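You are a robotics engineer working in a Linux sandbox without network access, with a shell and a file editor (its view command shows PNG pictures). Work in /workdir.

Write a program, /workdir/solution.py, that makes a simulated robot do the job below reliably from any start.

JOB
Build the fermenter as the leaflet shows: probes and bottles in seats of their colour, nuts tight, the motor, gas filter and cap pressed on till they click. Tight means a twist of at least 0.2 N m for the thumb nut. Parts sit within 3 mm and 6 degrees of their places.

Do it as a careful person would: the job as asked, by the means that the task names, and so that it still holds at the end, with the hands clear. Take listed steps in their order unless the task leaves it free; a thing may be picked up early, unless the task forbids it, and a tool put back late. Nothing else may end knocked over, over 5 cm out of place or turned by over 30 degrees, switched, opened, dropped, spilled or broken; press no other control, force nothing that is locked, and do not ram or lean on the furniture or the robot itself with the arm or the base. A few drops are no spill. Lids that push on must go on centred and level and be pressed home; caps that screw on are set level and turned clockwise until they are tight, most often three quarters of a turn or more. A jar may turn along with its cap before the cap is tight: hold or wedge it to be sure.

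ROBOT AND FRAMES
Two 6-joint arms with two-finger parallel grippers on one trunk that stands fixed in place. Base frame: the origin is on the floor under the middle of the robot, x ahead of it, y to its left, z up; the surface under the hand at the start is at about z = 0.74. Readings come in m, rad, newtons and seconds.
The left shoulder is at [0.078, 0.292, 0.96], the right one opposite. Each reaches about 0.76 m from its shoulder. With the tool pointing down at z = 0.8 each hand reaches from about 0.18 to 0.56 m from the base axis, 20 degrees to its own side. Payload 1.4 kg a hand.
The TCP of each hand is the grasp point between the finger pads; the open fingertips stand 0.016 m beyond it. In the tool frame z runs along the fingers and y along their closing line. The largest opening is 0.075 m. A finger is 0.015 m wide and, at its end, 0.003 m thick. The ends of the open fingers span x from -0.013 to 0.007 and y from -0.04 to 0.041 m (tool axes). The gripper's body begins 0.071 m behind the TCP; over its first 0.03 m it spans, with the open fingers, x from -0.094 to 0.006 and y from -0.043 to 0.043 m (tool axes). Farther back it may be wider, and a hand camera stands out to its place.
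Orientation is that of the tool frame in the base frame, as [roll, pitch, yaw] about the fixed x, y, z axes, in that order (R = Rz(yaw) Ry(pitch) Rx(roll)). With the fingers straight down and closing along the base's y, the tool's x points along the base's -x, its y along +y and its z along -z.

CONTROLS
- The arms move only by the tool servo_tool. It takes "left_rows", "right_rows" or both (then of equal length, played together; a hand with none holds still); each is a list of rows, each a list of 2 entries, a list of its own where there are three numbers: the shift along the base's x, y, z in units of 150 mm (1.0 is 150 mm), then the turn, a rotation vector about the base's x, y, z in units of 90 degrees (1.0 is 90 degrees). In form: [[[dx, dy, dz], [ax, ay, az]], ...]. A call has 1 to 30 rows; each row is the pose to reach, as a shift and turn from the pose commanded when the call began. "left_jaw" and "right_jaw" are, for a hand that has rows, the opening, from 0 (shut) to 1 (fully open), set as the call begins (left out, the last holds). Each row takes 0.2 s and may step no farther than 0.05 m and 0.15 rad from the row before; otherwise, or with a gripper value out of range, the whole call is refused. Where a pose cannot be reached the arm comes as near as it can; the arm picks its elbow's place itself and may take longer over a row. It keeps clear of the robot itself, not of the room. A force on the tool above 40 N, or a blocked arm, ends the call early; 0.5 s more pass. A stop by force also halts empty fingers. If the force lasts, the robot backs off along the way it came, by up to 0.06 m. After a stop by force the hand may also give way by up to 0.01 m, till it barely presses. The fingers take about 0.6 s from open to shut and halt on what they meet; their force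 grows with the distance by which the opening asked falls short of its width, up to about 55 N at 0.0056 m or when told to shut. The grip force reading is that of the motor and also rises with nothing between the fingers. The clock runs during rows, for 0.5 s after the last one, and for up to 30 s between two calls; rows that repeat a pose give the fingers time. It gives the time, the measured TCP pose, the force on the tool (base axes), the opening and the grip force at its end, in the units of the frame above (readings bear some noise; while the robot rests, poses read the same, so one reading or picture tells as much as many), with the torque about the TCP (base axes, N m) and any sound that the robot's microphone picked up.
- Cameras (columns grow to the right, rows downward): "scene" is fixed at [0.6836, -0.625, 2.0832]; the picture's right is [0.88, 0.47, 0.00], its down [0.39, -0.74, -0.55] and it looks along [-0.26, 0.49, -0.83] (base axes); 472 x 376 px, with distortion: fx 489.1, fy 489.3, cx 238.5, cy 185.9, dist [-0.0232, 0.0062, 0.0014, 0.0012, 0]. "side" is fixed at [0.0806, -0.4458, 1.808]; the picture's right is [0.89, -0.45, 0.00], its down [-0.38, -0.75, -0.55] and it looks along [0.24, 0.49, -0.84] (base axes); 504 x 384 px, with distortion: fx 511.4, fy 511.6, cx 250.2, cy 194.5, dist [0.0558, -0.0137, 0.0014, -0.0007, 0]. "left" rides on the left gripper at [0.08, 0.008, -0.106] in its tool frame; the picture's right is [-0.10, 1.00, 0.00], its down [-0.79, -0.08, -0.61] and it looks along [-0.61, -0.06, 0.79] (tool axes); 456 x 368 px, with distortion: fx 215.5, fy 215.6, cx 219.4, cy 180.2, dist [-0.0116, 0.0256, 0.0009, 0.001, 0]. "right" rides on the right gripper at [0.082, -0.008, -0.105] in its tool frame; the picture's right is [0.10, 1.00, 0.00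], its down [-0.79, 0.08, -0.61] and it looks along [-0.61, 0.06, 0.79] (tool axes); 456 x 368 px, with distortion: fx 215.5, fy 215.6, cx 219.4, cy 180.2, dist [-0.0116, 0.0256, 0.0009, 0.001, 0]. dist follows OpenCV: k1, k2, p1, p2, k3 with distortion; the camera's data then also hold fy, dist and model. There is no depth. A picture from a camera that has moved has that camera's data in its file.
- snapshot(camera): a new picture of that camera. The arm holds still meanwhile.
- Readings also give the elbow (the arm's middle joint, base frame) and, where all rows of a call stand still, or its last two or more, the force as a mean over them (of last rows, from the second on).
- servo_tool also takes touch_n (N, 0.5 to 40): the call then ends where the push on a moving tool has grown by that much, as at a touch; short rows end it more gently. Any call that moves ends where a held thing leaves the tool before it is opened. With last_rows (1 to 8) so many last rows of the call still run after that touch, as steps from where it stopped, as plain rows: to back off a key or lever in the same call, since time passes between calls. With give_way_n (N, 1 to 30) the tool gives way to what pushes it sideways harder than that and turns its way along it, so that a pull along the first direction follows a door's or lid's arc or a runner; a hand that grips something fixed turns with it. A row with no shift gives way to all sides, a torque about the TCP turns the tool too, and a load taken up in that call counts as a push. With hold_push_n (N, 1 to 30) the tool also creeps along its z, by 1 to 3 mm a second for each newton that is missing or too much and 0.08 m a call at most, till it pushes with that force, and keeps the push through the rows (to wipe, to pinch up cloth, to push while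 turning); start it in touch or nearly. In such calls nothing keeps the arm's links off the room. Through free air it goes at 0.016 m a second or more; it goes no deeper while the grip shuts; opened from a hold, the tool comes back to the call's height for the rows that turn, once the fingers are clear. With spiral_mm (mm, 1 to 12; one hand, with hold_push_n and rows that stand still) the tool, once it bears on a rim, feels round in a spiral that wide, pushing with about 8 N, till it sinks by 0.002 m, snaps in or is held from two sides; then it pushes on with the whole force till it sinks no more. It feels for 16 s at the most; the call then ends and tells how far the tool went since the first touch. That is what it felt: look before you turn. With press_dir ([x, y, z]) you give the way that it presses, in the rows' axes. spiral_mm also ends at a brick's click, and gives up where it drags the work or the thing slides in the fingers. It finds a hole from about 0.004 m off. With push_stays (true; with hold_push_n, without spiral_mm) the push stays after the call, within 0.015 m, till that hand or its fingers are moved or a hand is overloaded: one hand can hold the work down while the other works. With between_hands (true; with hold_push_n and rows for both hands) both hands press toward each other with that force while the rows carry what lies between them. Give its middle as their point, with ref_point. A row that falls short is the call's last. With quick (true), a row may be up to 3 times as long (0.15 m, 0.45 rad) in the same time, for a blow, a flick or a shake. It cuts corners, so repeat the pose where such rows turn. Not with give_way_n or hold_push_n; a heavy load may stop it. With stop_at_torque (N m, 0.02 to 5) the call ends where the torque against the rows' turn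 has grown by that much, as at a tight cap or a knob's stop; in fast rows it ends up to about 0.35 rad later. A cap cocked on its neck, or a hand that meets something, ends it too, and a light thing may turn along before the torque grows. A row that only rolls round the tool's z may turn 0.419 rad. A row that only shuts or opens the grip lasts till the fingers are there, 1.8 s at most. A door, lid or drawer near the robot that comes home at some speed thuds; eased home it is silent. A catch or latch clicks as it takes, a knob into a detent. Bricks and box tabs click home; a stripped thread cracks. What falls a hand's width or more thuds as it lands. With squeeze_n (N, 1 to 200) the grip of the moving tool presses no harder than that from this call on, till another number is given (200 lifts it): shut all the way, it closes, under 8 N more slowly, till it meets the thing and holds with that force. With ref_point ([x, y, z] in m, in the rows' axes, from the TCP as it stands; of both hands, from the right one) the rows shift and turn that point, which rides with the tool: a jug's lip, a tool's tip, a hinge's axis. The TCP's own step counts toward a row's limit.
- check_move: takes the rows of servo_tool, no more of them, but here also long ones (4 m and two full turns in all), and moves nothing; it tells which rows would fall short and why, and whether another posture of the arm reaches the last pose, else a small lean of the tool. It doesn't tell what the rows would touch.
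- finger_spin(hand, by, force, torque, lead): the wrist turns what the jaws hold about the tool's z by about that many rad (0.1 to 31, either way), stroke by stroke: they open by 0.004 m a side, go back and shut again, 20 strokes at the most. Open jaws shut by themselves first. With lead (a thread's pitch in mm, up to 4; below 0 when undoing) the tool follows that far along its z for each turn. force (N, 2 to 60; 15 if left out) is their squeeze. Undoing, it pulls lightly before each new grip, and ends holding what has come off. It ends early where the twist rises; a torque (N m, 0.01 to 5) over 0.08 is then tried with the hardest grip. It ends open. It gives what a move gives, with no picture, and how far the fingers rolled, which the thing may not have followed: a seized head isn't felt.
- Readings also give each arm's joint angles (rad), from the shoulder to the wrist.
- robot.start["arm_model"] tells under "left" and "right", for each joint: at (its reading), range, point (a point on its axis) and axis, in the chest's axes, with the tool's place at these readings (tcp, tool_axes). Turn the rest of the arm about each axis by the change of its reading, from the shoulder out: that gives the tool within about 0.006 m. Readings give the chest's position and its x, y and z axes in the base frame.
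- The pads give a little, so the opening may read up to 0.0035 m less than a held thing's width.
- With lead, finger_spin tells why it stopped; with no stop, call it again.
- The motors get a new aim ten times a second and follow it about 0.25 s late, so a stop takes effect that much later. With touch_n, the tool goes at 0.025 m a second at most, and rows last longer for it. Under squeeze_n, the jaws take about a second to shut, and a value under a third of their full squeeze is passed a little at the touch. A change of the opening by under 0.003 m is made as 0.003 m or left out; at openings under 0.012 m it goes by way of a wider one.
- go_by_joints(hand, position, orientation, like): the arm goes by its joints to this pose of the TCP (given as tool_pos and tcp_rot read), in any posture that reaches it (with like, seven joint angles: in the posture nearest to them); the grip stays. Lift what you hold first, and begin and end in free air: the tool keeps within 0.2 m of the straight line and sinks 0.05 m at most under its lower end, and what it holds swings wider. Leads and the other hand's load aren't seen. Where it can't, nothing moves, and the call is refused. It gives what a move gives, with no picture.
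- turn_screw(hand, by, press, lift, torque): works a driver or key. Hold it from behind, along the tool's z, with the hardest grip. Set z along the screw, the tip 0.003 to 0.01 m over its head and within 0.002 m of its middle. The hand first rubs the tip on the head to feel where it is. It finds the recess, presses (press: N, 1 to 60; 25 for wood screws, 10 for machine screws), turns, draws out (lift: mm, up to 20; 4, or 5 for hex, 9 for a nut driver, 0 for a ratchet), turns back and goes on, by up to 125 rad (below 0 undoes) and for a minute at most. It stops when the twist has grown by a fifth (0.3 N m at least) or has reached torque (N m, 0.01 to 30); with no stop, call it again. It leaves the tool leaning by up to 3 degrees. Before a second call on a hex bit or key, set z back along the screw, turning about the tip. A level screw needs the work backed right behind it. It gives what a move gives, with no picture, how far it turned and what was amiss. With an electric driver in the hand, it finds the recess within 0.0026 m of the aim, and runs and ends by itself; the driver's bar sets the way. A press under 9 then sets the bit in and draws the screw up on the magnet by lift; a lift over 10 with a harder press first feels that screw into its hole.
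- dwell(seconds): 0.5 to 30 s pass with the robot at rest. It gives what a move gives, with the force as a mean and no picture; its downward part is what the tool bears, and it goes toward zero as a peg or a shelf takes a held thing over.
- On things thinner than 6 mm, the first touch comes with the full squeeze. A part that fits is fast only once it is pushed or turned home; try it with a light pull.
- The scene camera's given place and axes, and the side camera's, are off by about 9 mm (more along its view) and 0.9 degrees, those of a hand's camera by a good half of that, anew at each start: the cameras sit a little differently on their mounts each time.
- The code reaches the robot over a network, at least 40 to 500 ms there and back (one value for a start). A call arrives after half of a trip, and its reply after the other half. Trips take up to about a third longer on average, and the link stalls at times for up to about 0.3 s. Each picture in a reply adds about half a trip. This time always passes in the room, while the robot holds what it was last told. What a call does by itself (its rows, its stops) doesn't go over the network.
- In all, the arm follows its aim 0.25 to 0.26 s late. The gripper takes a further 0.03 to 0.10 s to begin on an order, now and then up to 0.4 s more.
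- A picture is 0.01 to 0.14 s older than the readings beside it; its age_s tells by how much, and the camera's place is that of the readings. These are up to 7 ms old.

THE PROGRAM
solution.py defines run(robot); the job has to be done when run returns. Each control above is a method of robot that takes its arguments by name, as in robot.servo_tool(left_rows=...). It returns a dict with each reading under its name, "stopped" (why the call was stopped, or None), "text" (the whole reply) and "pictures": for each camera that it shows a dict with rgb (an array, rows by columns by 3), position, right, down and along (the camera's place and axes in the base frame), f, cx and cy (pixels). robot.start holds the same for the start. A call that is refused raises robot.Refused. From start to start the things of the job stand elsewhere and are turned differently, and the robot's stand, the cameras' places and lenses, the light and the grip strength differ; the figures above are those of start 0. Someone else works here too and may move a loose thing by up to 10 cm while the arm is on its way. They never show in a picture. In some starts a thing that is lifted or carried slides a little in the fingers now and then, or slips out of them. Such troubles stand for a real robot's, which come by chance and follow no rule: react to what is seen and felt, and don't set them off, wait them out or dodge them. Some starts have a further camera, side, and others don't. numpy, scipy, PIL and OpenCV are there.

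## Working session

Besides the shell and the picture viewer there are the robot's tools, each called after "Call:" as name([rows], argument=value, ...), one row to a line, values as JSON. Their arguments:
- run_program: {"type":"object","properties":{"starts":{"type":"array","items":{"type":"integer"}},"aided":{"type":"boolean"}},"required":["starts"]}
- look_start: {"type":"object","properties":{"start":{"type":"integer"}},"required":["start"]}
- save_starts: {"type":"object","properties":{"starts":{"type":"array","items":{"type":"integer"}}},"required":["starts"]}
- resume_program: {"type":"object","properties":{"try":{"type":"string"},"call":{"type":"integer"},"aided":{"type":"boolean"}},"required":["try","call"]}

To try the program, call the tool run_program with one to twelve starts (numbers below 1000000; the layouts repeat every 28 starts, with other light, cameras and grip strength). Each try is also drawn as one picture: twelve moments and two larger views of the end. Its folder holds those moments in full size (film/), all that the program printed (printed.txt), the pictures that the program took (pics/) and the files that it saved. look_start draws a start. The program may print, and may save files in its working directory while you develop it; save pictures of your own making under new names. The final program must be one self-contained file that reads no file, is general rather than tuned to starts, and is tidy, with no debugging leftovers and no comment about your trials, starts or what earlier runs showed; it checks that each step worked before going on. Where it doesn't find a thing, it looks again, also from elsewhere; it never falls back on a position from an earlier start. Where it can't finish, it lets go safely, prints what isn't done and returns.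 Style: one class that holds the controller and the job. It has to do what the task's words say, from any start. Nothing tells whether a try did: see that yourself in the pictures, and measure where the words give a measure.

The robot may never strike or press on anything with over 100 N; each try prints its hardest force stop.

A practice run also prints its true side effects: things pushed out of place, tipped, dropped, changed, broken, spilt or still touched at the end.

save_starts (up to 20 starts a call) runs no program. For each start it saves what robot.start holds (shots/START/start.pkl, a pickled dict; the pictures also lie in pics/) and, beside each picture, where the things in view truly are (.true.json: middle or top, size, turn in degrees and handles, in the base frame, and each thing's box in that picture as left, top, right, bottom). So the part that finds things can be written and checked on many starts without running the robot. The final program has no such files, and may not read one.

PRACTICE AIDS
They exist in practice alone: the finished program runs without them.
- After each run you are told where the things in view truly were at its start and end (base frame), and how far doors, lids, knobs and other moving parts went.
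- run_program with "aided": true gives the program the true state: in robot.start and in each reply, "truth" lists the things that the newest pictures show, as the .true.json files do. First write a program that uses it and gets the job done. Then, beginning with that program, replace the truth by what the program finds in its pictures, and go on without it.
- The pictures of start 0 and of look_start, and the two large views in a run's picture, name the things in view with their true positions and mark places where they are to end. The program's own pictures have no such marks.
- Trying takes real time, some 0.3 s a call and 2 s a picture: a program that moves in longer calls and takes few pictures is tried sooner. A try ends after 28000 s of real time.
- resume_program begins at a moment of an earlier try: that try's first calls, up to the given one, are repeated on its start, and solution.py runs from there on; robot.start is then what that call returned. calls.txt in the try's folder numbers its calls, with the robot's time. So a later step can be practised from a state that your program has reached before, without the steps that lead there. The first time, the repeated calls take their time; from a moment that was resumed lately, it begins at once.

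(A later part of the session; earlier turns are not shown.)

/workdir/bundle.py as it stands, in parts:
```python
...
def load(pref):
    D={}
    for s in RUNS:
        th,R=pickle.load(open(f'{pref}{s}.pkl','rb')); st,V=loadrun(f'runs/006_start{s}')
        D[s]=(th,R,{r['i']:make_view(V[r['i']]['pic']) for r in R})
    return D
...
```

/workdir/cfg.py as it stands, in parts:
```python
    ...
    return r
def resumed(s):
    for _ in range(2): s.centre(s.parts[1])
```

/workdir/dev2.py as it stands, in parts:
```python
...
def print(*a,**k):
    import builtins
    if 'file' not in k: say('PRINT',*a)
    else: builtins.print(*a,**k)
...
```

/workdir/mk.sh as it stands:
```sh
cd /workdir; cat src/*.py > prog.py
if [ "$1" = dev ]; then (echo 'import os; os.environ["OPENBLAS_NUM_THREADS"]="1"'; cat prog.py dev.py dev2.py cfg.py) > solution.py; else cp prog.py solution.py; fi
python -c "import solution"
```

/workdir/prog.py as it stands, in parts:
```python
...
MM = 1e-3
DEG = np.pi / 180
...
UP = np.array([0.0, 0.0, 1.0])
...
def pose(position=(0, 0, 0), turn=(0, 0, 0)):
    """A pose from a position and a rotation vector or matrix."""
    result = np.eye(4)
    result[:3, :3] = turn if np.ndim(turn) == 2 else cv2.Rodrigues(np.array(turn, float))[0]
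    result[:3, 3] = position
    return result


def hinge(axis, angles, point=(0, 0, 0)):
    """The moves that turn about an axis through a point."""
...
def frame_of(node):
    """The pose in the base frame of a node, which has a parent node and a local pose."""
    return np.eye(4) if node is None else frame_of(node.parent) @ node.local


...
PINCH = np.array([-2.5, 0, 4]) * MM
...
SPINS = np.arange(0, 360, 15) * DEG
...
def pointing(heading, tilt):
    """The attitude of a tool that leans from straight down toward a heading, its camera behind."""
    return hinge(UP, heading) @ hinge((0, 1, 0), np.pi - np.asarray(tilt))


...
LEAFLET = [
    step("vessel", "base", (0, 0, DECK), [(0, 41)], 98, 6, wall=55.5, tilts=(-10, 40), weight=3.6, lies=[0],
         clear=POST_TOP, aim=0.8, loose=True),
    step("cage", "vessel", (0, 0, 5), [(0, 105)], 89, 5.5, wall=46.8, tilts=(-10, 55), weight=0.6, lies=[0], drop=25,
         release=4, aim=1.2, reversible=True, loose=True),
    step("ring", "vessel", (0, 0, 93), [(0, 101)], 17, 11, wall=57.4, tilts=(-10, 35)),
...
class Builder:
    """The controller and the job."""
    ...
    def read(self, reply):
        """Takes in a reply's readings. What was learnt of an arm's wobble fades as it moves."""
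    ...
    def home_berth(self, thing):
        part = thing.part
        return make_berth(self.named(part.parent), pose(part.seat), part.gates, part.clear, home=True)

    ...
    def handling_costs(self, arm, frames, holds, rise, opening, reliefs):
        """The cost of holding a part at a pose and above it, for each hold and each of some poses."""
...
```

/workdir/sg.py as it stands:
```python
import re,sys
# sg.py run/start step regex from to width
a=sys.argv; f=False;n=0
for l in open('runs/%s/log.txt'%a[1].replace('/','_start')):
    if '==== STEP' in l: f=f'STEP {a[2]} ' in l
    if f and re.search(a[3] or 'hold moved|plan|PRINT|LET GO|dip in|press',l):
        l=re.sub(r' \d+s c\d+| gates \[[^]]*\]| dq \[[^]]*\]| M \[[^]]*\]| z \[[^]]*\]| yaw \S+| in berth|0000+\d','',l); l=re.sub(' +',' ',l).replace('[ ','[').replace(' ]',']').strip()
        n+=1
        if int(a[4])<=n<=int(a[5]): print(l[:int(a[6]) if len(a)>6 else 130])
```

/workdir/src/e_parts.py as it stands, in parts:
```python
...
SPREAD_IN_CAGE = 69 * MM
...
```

View /workdir/v/a.png

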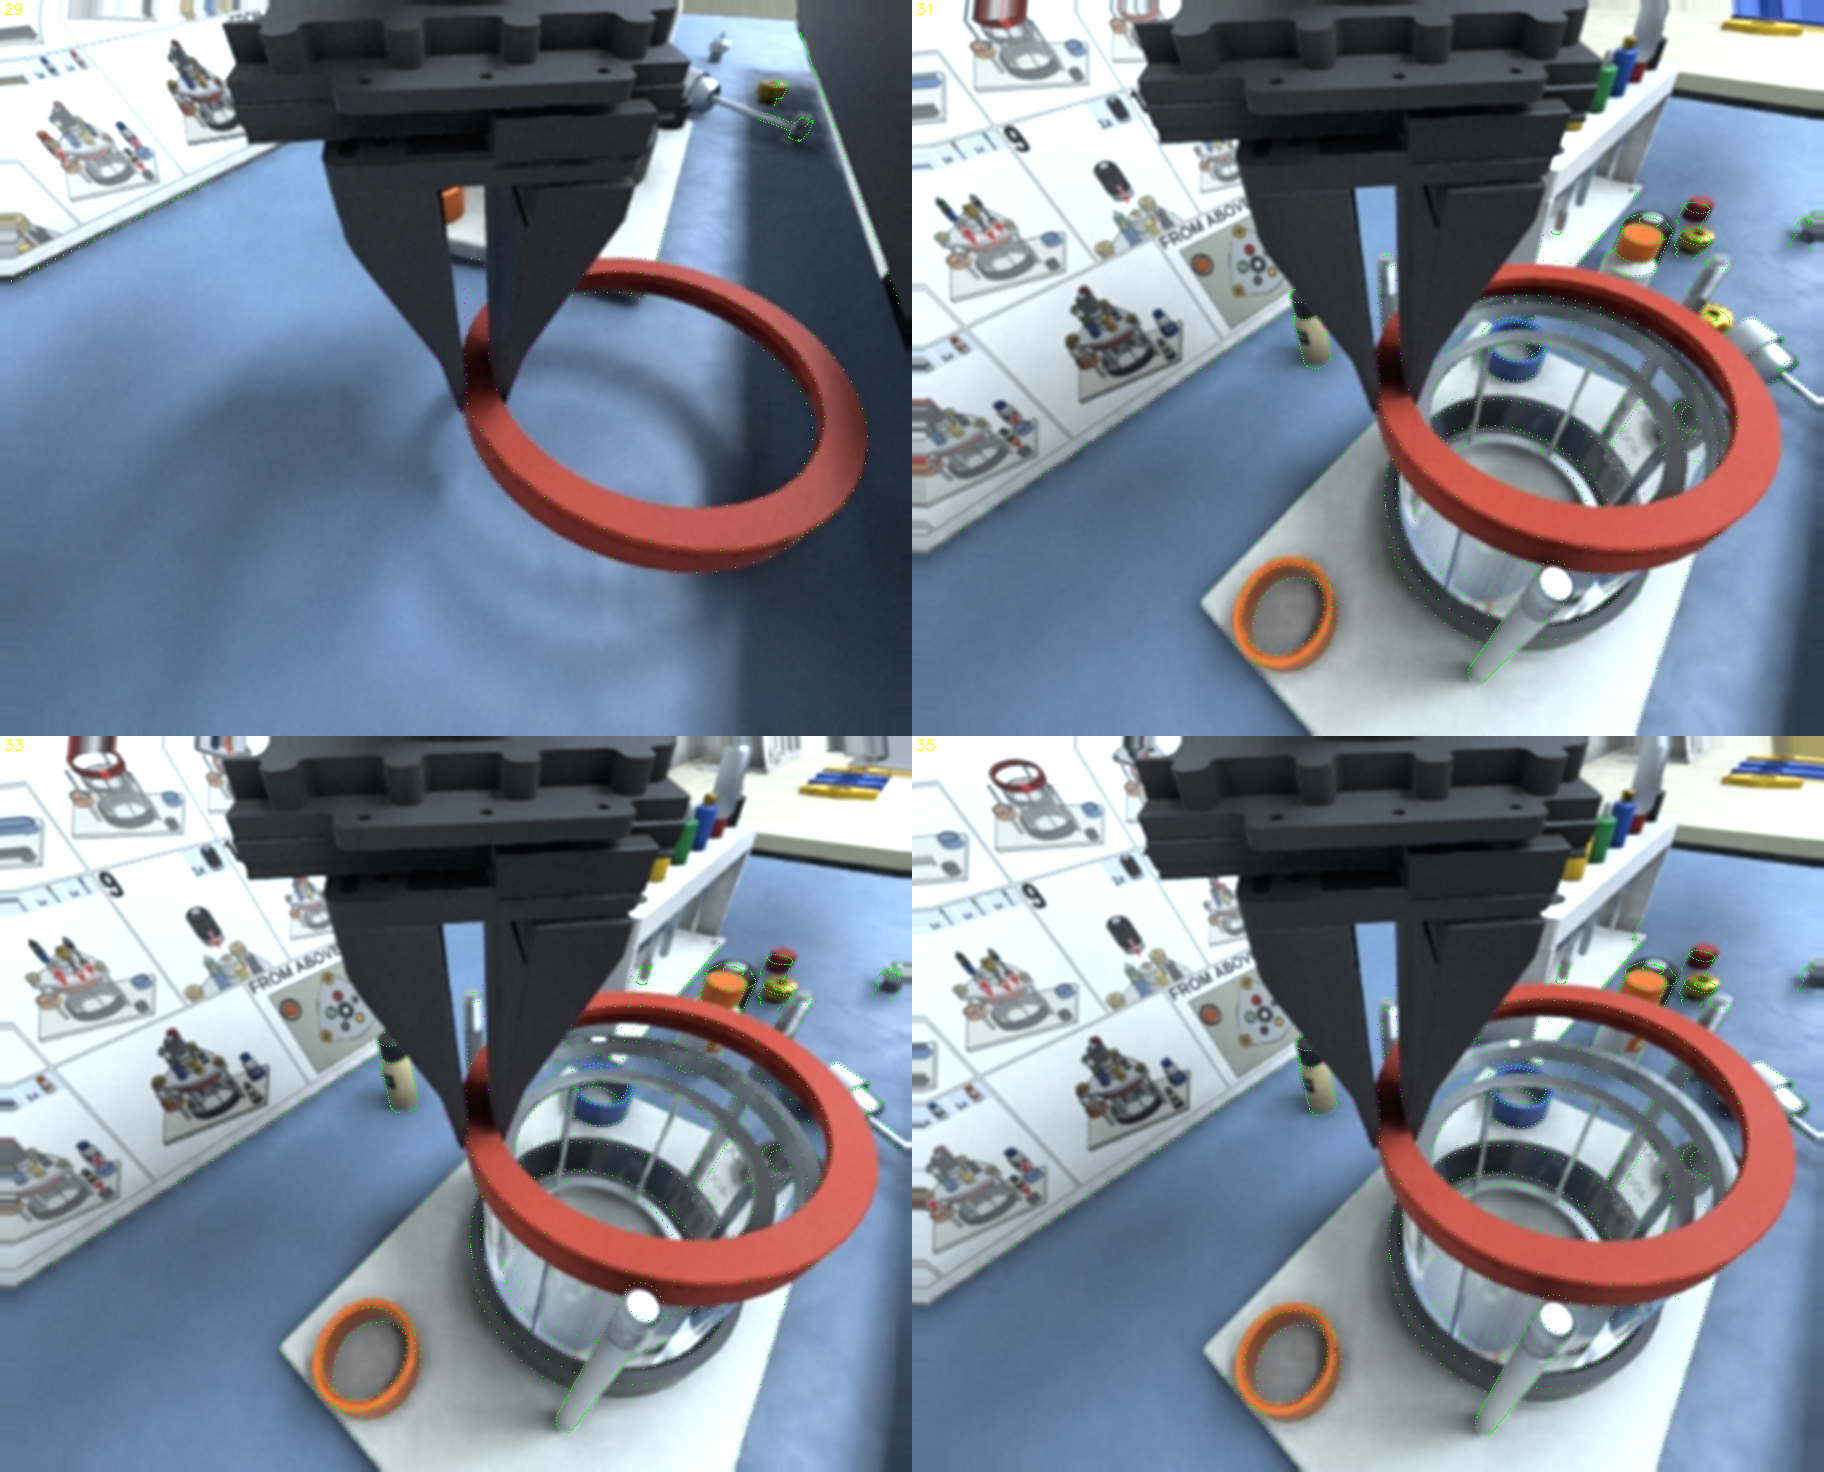

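```bash
cd /workdir && python - <<'E'
import glob,re,numpy as np
R={}
for d in sorted(glob.glob('runs/02[2468]_*')):
    L=open(d+'/log.txt').read().split('==== STEP ')[1:]
    for s in L:
        i=int(s.split()[0]); t=[int(x) for x in re.findall(r' (\d+)s c',s)]
        if 'INJECT' in s: continue
        n=len([1 for w in re.findall(r'dip in berth.*want (\S+)',s) if float(w)>10])
        R.setdefault((i,s.split('\n')[0]),[]).append(n)
for k,v in sorted(R.items()): print(k[1],len(v),sorted(v)[-12:],np.median(v))
E
python sg.py 028/136 5 "PRINT|plan|LET GO|RECOV|FOUND|FISH|locate|SEARCH" 0 40 190; python sg.py 028/136 4 "PRINT|plan|LET GO|RECOV|FOUND|FISH|locate|SEARCH" 0 40 190
```

```text
0 vessel 46 [1, 1, 1, 1, 1, 1, 1, 1, 1, 2, 12, 81] 1.0
1 cage 44 [1, 1, 1, 1, 1, 1, 1, 2, 2, 2, 2, 20] 1.0
2 ring 42 [2, 2, 2, 3, 3, 4, 5, 7, 7, 10, 15, 24] 1.0
3 head 42 [1, 1, 1, 1, 1, 1, 1, 1, 2, 2, 2, 2] 1.0
4 nut 41 [1, 1, 2, 2, 2, 2, 2, 2, 2, 2, 2, 2] 1.0
5 nut 39 [2, 2, 2, 2, 2, 2, 2, 2, 2, 2, 2, 3] 1.0
6 nut 38 [2, 2, 2, 2, 2, 2, 2, 2, 4, 7, 10, 35] 1.0
7 stirrer 40 [2, 2, 2, 2, 2, 2, 2, 2, 2, 3, 3, 9] 2.0
8 yellow probe 40 [1, 1, 1, 1, 1, 1, 1, 1, 1, 1, 1, 1] 1.0
9 green tube 40 [1, 1, 1, 1, 1, 1, 1, 1, 2, 2, 2, 3] 1.0
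10 black tube 39 [1, 1, 1, 1, 2, 2, 2, 2, 3, 3, 3, 4] 1.0
11 blue probe 39 [1, 1, 2, 2, 2, 2, 2, 2, 3, 5, 6, 32] 1.0
12 motor 37 [1, 1, 1, 1, 1, 1, 1, 1, 1, 1, 2, 2] 1.0
13 condenser 38 [1, 2, 2, 2, 2, 2, 2, 2, 3, 8, 10, 15] 1.0
14 cap 37 [2, 2, 2, 2, 2, 2, 2, 2, 2, 2, 2, 2] 1.0
15 filter 37 [1, 2, 2, 2, 2, 2, 2, 2, 2, 2, 2, 4] 1.0
16 acid bottle 37 [1, 1, 1, 1, 1, 1, 1, 1, 1, 1, 2, 2] 1.0
17 alkali bottle 38 [1, 1, 1, 1, 1, 2, 2, 2, 2, 2, 2, 3] 1.0
18 vial 38 [1, 1, 1, 1, 1, 1, 1, 1, 1, 1, 1, 2] 1.0
[267 p56] plan nut right cost 2.9 [426. -289.9 760.1] tilt 30 hd 15 0.045 home
[277 p58] PRINT nut: stopped in row 5 (right hand): the held thing left the tool; the commanded pose is now the measured one
[281 p59] RECOVERED False TRUE [-175.8 -215.3 12.] tilt 54 est [-2. -346.2 190.5]
[281 p59] SEARCH nut
[285 p61] locate nut True 0.51(0.51)@265,-166,t65 0.49(0.54)@264,-165,t56 0.47(0.50)@264,-164,t56 err [-168.7 133.3 4.3]
[292 p63] locate nut True 0.66(0.60)@264,-164,t55 0.65(0.58)@264,-164,t55 0.63(0.58)@264,-164,t55 err [-169.8 133.8 3.3]
[292 p63] FOUND nut axis [-70.1 42.1 57.5] TRUE [-175.8 -215.3 12.] tilt 54 est [-176.9 -217.4 12.3]
[292 p63] PRINT nut: no arm can bring it to its place
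[295 p64] RECOVERED True TRUE [-175.8 -215.3 12.] tilt 54 est [-177.5 -215.7 12.2]
[295 p64] PRINT nut: no arm can bring it to its place
[298 p65] RECOVERED True TRUE [-175.8 -215.3 12.] tilt 54 est [-177.6 -215.6 12.2]
[298 p65] PRINT nut: no arm can bring it to its place
[301 p66] RECOVERED False TRUE [-175.8 -215.3 12.] tilt 54 est [-177.6 -215.7 12.2]
[301 p66] SEARCH nut
[305 p68] locate nut True 0.67(0.59)@264,-164,t57 0.60(0.56)@264,-163,t54 0.57(0.56)@262,-165,t53 err [-169.4 134.8 3.3]
[313 p70] locate nut True 0.66(0.59)@264,-163,t54 0.65(0.58)@264,-163,t54 0.64(0.57)@264,-163,t53 err [-169.7 134.8 3.3]
[313 p70] FOUND nut axis [-68.2 42.8 59.3] TRUE [-175.8 -215.3 12.] tilt 54 est [-176.8 -216.4 12.3]
[313 p70] PRINT nut: no arm can bring it to its place
[316 p71] RECOVERED True TRUE [-175.8 -215.3 12.] tilt 54 est [-176.9 -216.8 12.3]
[316 p71] plan nut right cost 58.8 [255.4 -169.4 759.3] tilt 55 hd 100 0.0354 [306.5 -9.2 747.]
[343 p76] LET GO nut True [-3.6 -1.9 -2.6] axis [9.9 -10.4] TRUE [-129.8 -60.3 12.] tilt 59 est [-128.6 -62.2 13.8]
[343 p76] SEARCH nut
[349 p78] locate nut True 0.68(0.60)@309,-9,t58 0.68(0.60)@309,-9,t58 0.67(0.59)@310,-10,t58 err [-122.4 291.1 3.4]
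[349 p78] FOUND nut axis [-50. 68.9 52.5] TRUE [-129.8 -60.3 12.] tilt 59 est [-129.8 -60.1 12.4]
[349 p78] plan nut right cost 5.8 [299.9 0.5 763.4] tilt 25 hd 118 0.045 home
[376 p83] LET GO nut True [-0.1 -0.3 0.2] axis [12.7 31.6] TRUE [-26.7 72.7 151.] tilt 0 est [-26.6 73.2 151.1]
[167 p47] plan nut right cost 3.4 [393.2 -352.8 760.1] tilt 30 hd 0 0.045 home
[223 p54] LET GO nut True [-0.2 -0.1 0.5] axis [-3.7 1.] TRUE [78.2 -0.3 151.] tilt 0 est [77.7 -0.1 151.4]
```

```bash
cd /workdir && sed -i '1s/.*/STOP=3; TMAX=3800/' cfg.py && python - <<'E'
s=open('cfg.py').read(); s=s[:s.index('def resumed')]; open('cfg.py','w').write(s)
E
./mk.sh dev && python - <<'E'
from prog import *
import glob,pickle
seen={}
for d in sorted(glob.glob('runs/02[2468]_*/state2.pkl')): seen[int(d.split('start')[1].split('/')[0])%28]=d
class Stop(Exception): pass
for k,d in sorted(seen.items()):
    s=Builder.__new__(Builder); s.__dict__.update(pickle.load(open(d,'rb'))[0]); s.snags=[]
    for t,p in zip(s.parts,LEAFLET): t.part=p
    cage=s.parts[1]; self=s
    berth, reliefs, narrow = self.home_berth(cage), self.reliefs(), SPREAD_IN_CAGE - 18 * MM
    tilts = np.arange(-10, 36, 5)
    holds = pose(UP * (cage.shape.height - 8 * MM)) @ pointing(0, tilts * DEG) @ pose(-PINCH)
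    costs = np.array([self.handling_costs(arm, frame_of(berth) @ hinge(UP, SPINS), holds, 45 * MM, narrow, reliefs) for arm in self.arms]) + np.square((tilts[:, None] - 8) / 12)
    pairs = costs.min((0, 1)) + np.roll(costs.min((0, 1)), len(SPINS) // 4)
    o=[]
    for spin in (pairs.argmin(), pairs.argmin() - len(SPINS) // 4):
        side, tilt = np.unravel_index(costs[..., spin].argmin(), costs.shape[:2]); o.append((int(side),int(tilts[tilt]),round(float(costs[side,tilt,spin]),1)))
    print(k,np.round(frame_of(berth)[:2,3],2),o,np.isfinite(pairs).sum())
E
```

```text
Traceback (most recent call last):
  File "<stdin>", line 7, in <module>
AttributeError: Can't get attribute 'Refused' on <module '__main__' from '<stdin>'>
```

```bash
cd /workdir && cat > t10.py <<'E'
from prog import *
import glob,pickle
seen={}
for d in sorted(glob.glob('runs/02[2468]_*/state2.pkl')): seen[int(d.split('start')[1].split('/')[0])%28]=d
class Refused(Exception): pass
for k,d in sorted(seen.items()):
    s=Builder.__new__(Builder); s.__dict__.update(pickle.load(open(d,'rb'))[0]); s.snags=[]
    for t,p in zip(s.parts,LEAFLET): t.part=p
    cage=s.parts[1]; self=s
    berth, reliefs, narrow = self.home_berth(cage), self.reliefs(), SPREAD_IN_CAGE - 18 * MM
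    tilts = np.arange(-10, 36, 5)
    holds = pose(UP * (cage.shape.height - 8 * MM)) @ pointing(0, tilts * DEG) @ pose(-PINCH)
    costs = np.array([self.handling_costs(arm, frame_of(berth) @ hinge(UP, SPINS), holds, 45 * MM, narrow, reliefs) for arm in self.arms]) + np.square((tilts[:, None] - 8) / 12)
    pairs = costs.min((0, 1)) + np.roll(costs.min((0, 1)), len(SPINS) // 4)
    o=[]
    for spin in (pairs.argmin(), pairs.argmin() - len(SPINS) // 4):
        side, tilt = np.unravel_index(costs[..., spin].argmin(), costs.shape[:2]); o.append((int(side),int(tilts[tilt]),round(float(costs[side,tilt,spin]),1)))
    print(k,np.round(frame_of(berth)[:2,3],2),o,np.isfinite(pairs).sum())
E
python t10.py
```

```text
0 [0.38 0.21] [(0, 5, 3.2), (0, 10, 1.1)] 11
1 [0.38 0.15] [(0, 10, 1.1), (0, 5, 1.2)] 11Traceback (most recent call last):
  File "/workdir/t10.py", line 13, in <module>
    costs = np.array([self.handling_costs(arm, frame_of(berth) @ hinge(UP, SPINS), holds, 45 * MM, narrow, reliefs) for arm in self.arms]) + np.square((tilts[:, None] - 8) / 12)
                      ~~~~~~~~~~~~~~~~~~~^^^^^^^^^^^^^^^^^^^^^^^^^^^^^^^^^^^^^^^^^^^^^^^^^^^^^^^^^^^^^^^^^^^^^^^^^^
  File "/workdir/prog.py", line 1586, in handling_costs
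    here = self.awkwardness(arm, lifted(tools[left], lift), opening, reliefs)
  File "/workdir/prog.py", line 1262, in awkwardness
    cost[batch] += self.hazard(arm, joints[batch], opening, reliefs, passing)
                   ~~~~~~~~~~~^^^^^^^^^^^^^^^^^^^^^^^^^^^^^^^^^^^^^^^^^^^^^^^
  File "/workdir/prog.py", line 1240, in hazard
    links = [scatter(arm.stand.local @ move, link) for move, link in zip(moves[ELBOW:], arm.sleeves)]
                                                                                        ^^^^^^^^^^^
AttributeError: 'types.SimpleNamespace' object has no attribute 'sleeves'
```

```bash
cd /workdir && sed -i "s/^    cage=s.parts\[1\]; self=s/    cage=s.parts[1]; self=s\n    if k==0: SL=[a.sleeves for a in s.arms]\n    for a,x in zip(s.arms,SL): a.sleeves=getattr(a,'sleeves',())/" t10.py && python t10.py
```

```text
0 [0.38 0.21] [(0, 5, 3.2), (0, 10, 1.1)] 11
1 [0.38 0.15] [(0, 10, 1.1), (0, 5, 1.2)] 11Traceback (most recent call last):
  File "/workdir/t10.py", line 15, in <module>
    costs = np.array([self.handling_costs(arm, frame_of(berth) @ hinge(UP, SPINS), holds, 45 * MM, narrow, reliefs) for arm in self.arms]) + np.square((tilts[:, None] - 8) / 12)
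                      ~~~~~~~~~~~~~~~~~~~^^^^^^^^^^^^^^^^^^^^^^^^^^^^^^^^^^^^^^^^^^^^^^^^^^^^^^^^^^^^^^^^^^^^^^^^^^
  File "/workdir/prog.py", line 1586, in handling_costs
    here = self.awkwardness(arm, lifted(tools[left], lift), opening, reliefs)
  File "/workdir/prog.py", line 1262, in awkwardness
    cost[batch] += self.hazard(arm, joints[batch], opening, reliefs, passing)
                   ~~~~~~~~~~~^^^^^^^^^^^^^^^^^^^^^^^^^^^^^^^^^^^^^^^^^^^^^^^
  File "/workdir/prog.py", line 1241, in hazard
    cost += crowding(reliefs, np.hstack(links))
                              ~~~~~~~~~^^^^^^^
    return _nx.concatenate(arrs, 1, dtype=dtype, casting=casting)
           ~~~~~~~~~~~~~~~^^^^^^^^^^^^^^^^^^^^^^^^^^^^^^^^^^^^^^^
ValueError: need at least one array to concatenate
```

```bash
cd /workdir && sed -i "s/getattr(a,'sleeves',())/getattr(a,'sleeves',[np.array([[0,0,3.]])])/" t10.py && python t10.py
```

```text
0 [0.38 0.21] [(0, 5, 3.2), (0, 10, 1.1)] 11
1 [0.38 0.15] [(0, 10, 1.1), (0, 5, 1.2)] 11
2 [0.43 0.06] [(0, 10, 1.1), (0, 5, 1.2)] 16
3 [0.38 0.06] [(1, 5, 1.2), (1, 10, 1.1)] 20
4 [0.38 0.11] [(0, 5, 1.2), (0, 10, 1.1)] 16
5 [0.33 0.06] [(1, 10, 1.1), (0, 10, 1.2)] 22
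6 [0.33 0.06] [(1, 5, 1.2), (1, 10, 3.2)] 20
7 [0.43 0.21] [(0, 10, 1.1), (0, 5, 1.2)] 11
8 [0.33 0.11] [(1, 10, 3.2), (0, 5, 1.1)] 20
9 [0.38 0.11] [(0, 10, 1.2), (0, 10, 3.2)] 16
10 [0.39 0.06] [(1, 10, 3.1), (0, 10, 1.1)] 20
11 [0.43 0.  ] [(1, 10, 1.2), (0, 10, 1.1)] 18
12 [0.38 0.21] [(0, 10, 1.1), (0, 10, 1.3)] 11
13 [0.38 0.11] [(0, 5, 1.1), (0, 10, 1.1)] 16
14 [0.33 0.1 ] [(1, 10, 1.3), (1, 10, 3.1)] 20
15 [ 0.33 -0.  ] [(1, 15, 1.9), (1, 10, 1.2)] 22
16 [0.43 0.15] [(0, 10, 1.1), (0, 5, 1.2)] 10
17 [0.43 0.11] [(0, 5, 1.2), (0, 10, 1.1)] 11
18 [0.33 0.2 ] [(0, 10, 1.1), (0, 5, 1.2)] 11
19 [0.33 0.  ] [(1, 10, 1.1), (0, 10, 1.1)] 22
20 [0.38 0.1 ] [(0, 10, 1.1), (0, 5, 1.2)] 16
21 [0.43 0.06] [(0, 10, 1.2), (0, 10, 1.2)] 18
22 [0.38 0.1 ] [(0, 10, 1.1), (0, 5, 1.2)] 16
23 [0.38 0.06] [(1, 10, 1.1), (0, 10, 3.1)] 20
24 [0.44 0.06] [(0, 10, 1.1), (0, 5, 1.2)] 18
25 [0.38 0.06] [(1, 10, 1.1), (0, 10, 1.1)] 20
26 [0.38 0.15] [(0, 10, 1.1), (0, 5, 1.2)] 11
27 [0.33 0.16] [(0, 10, 1.1), (0, 5, 3.2)] 16
```

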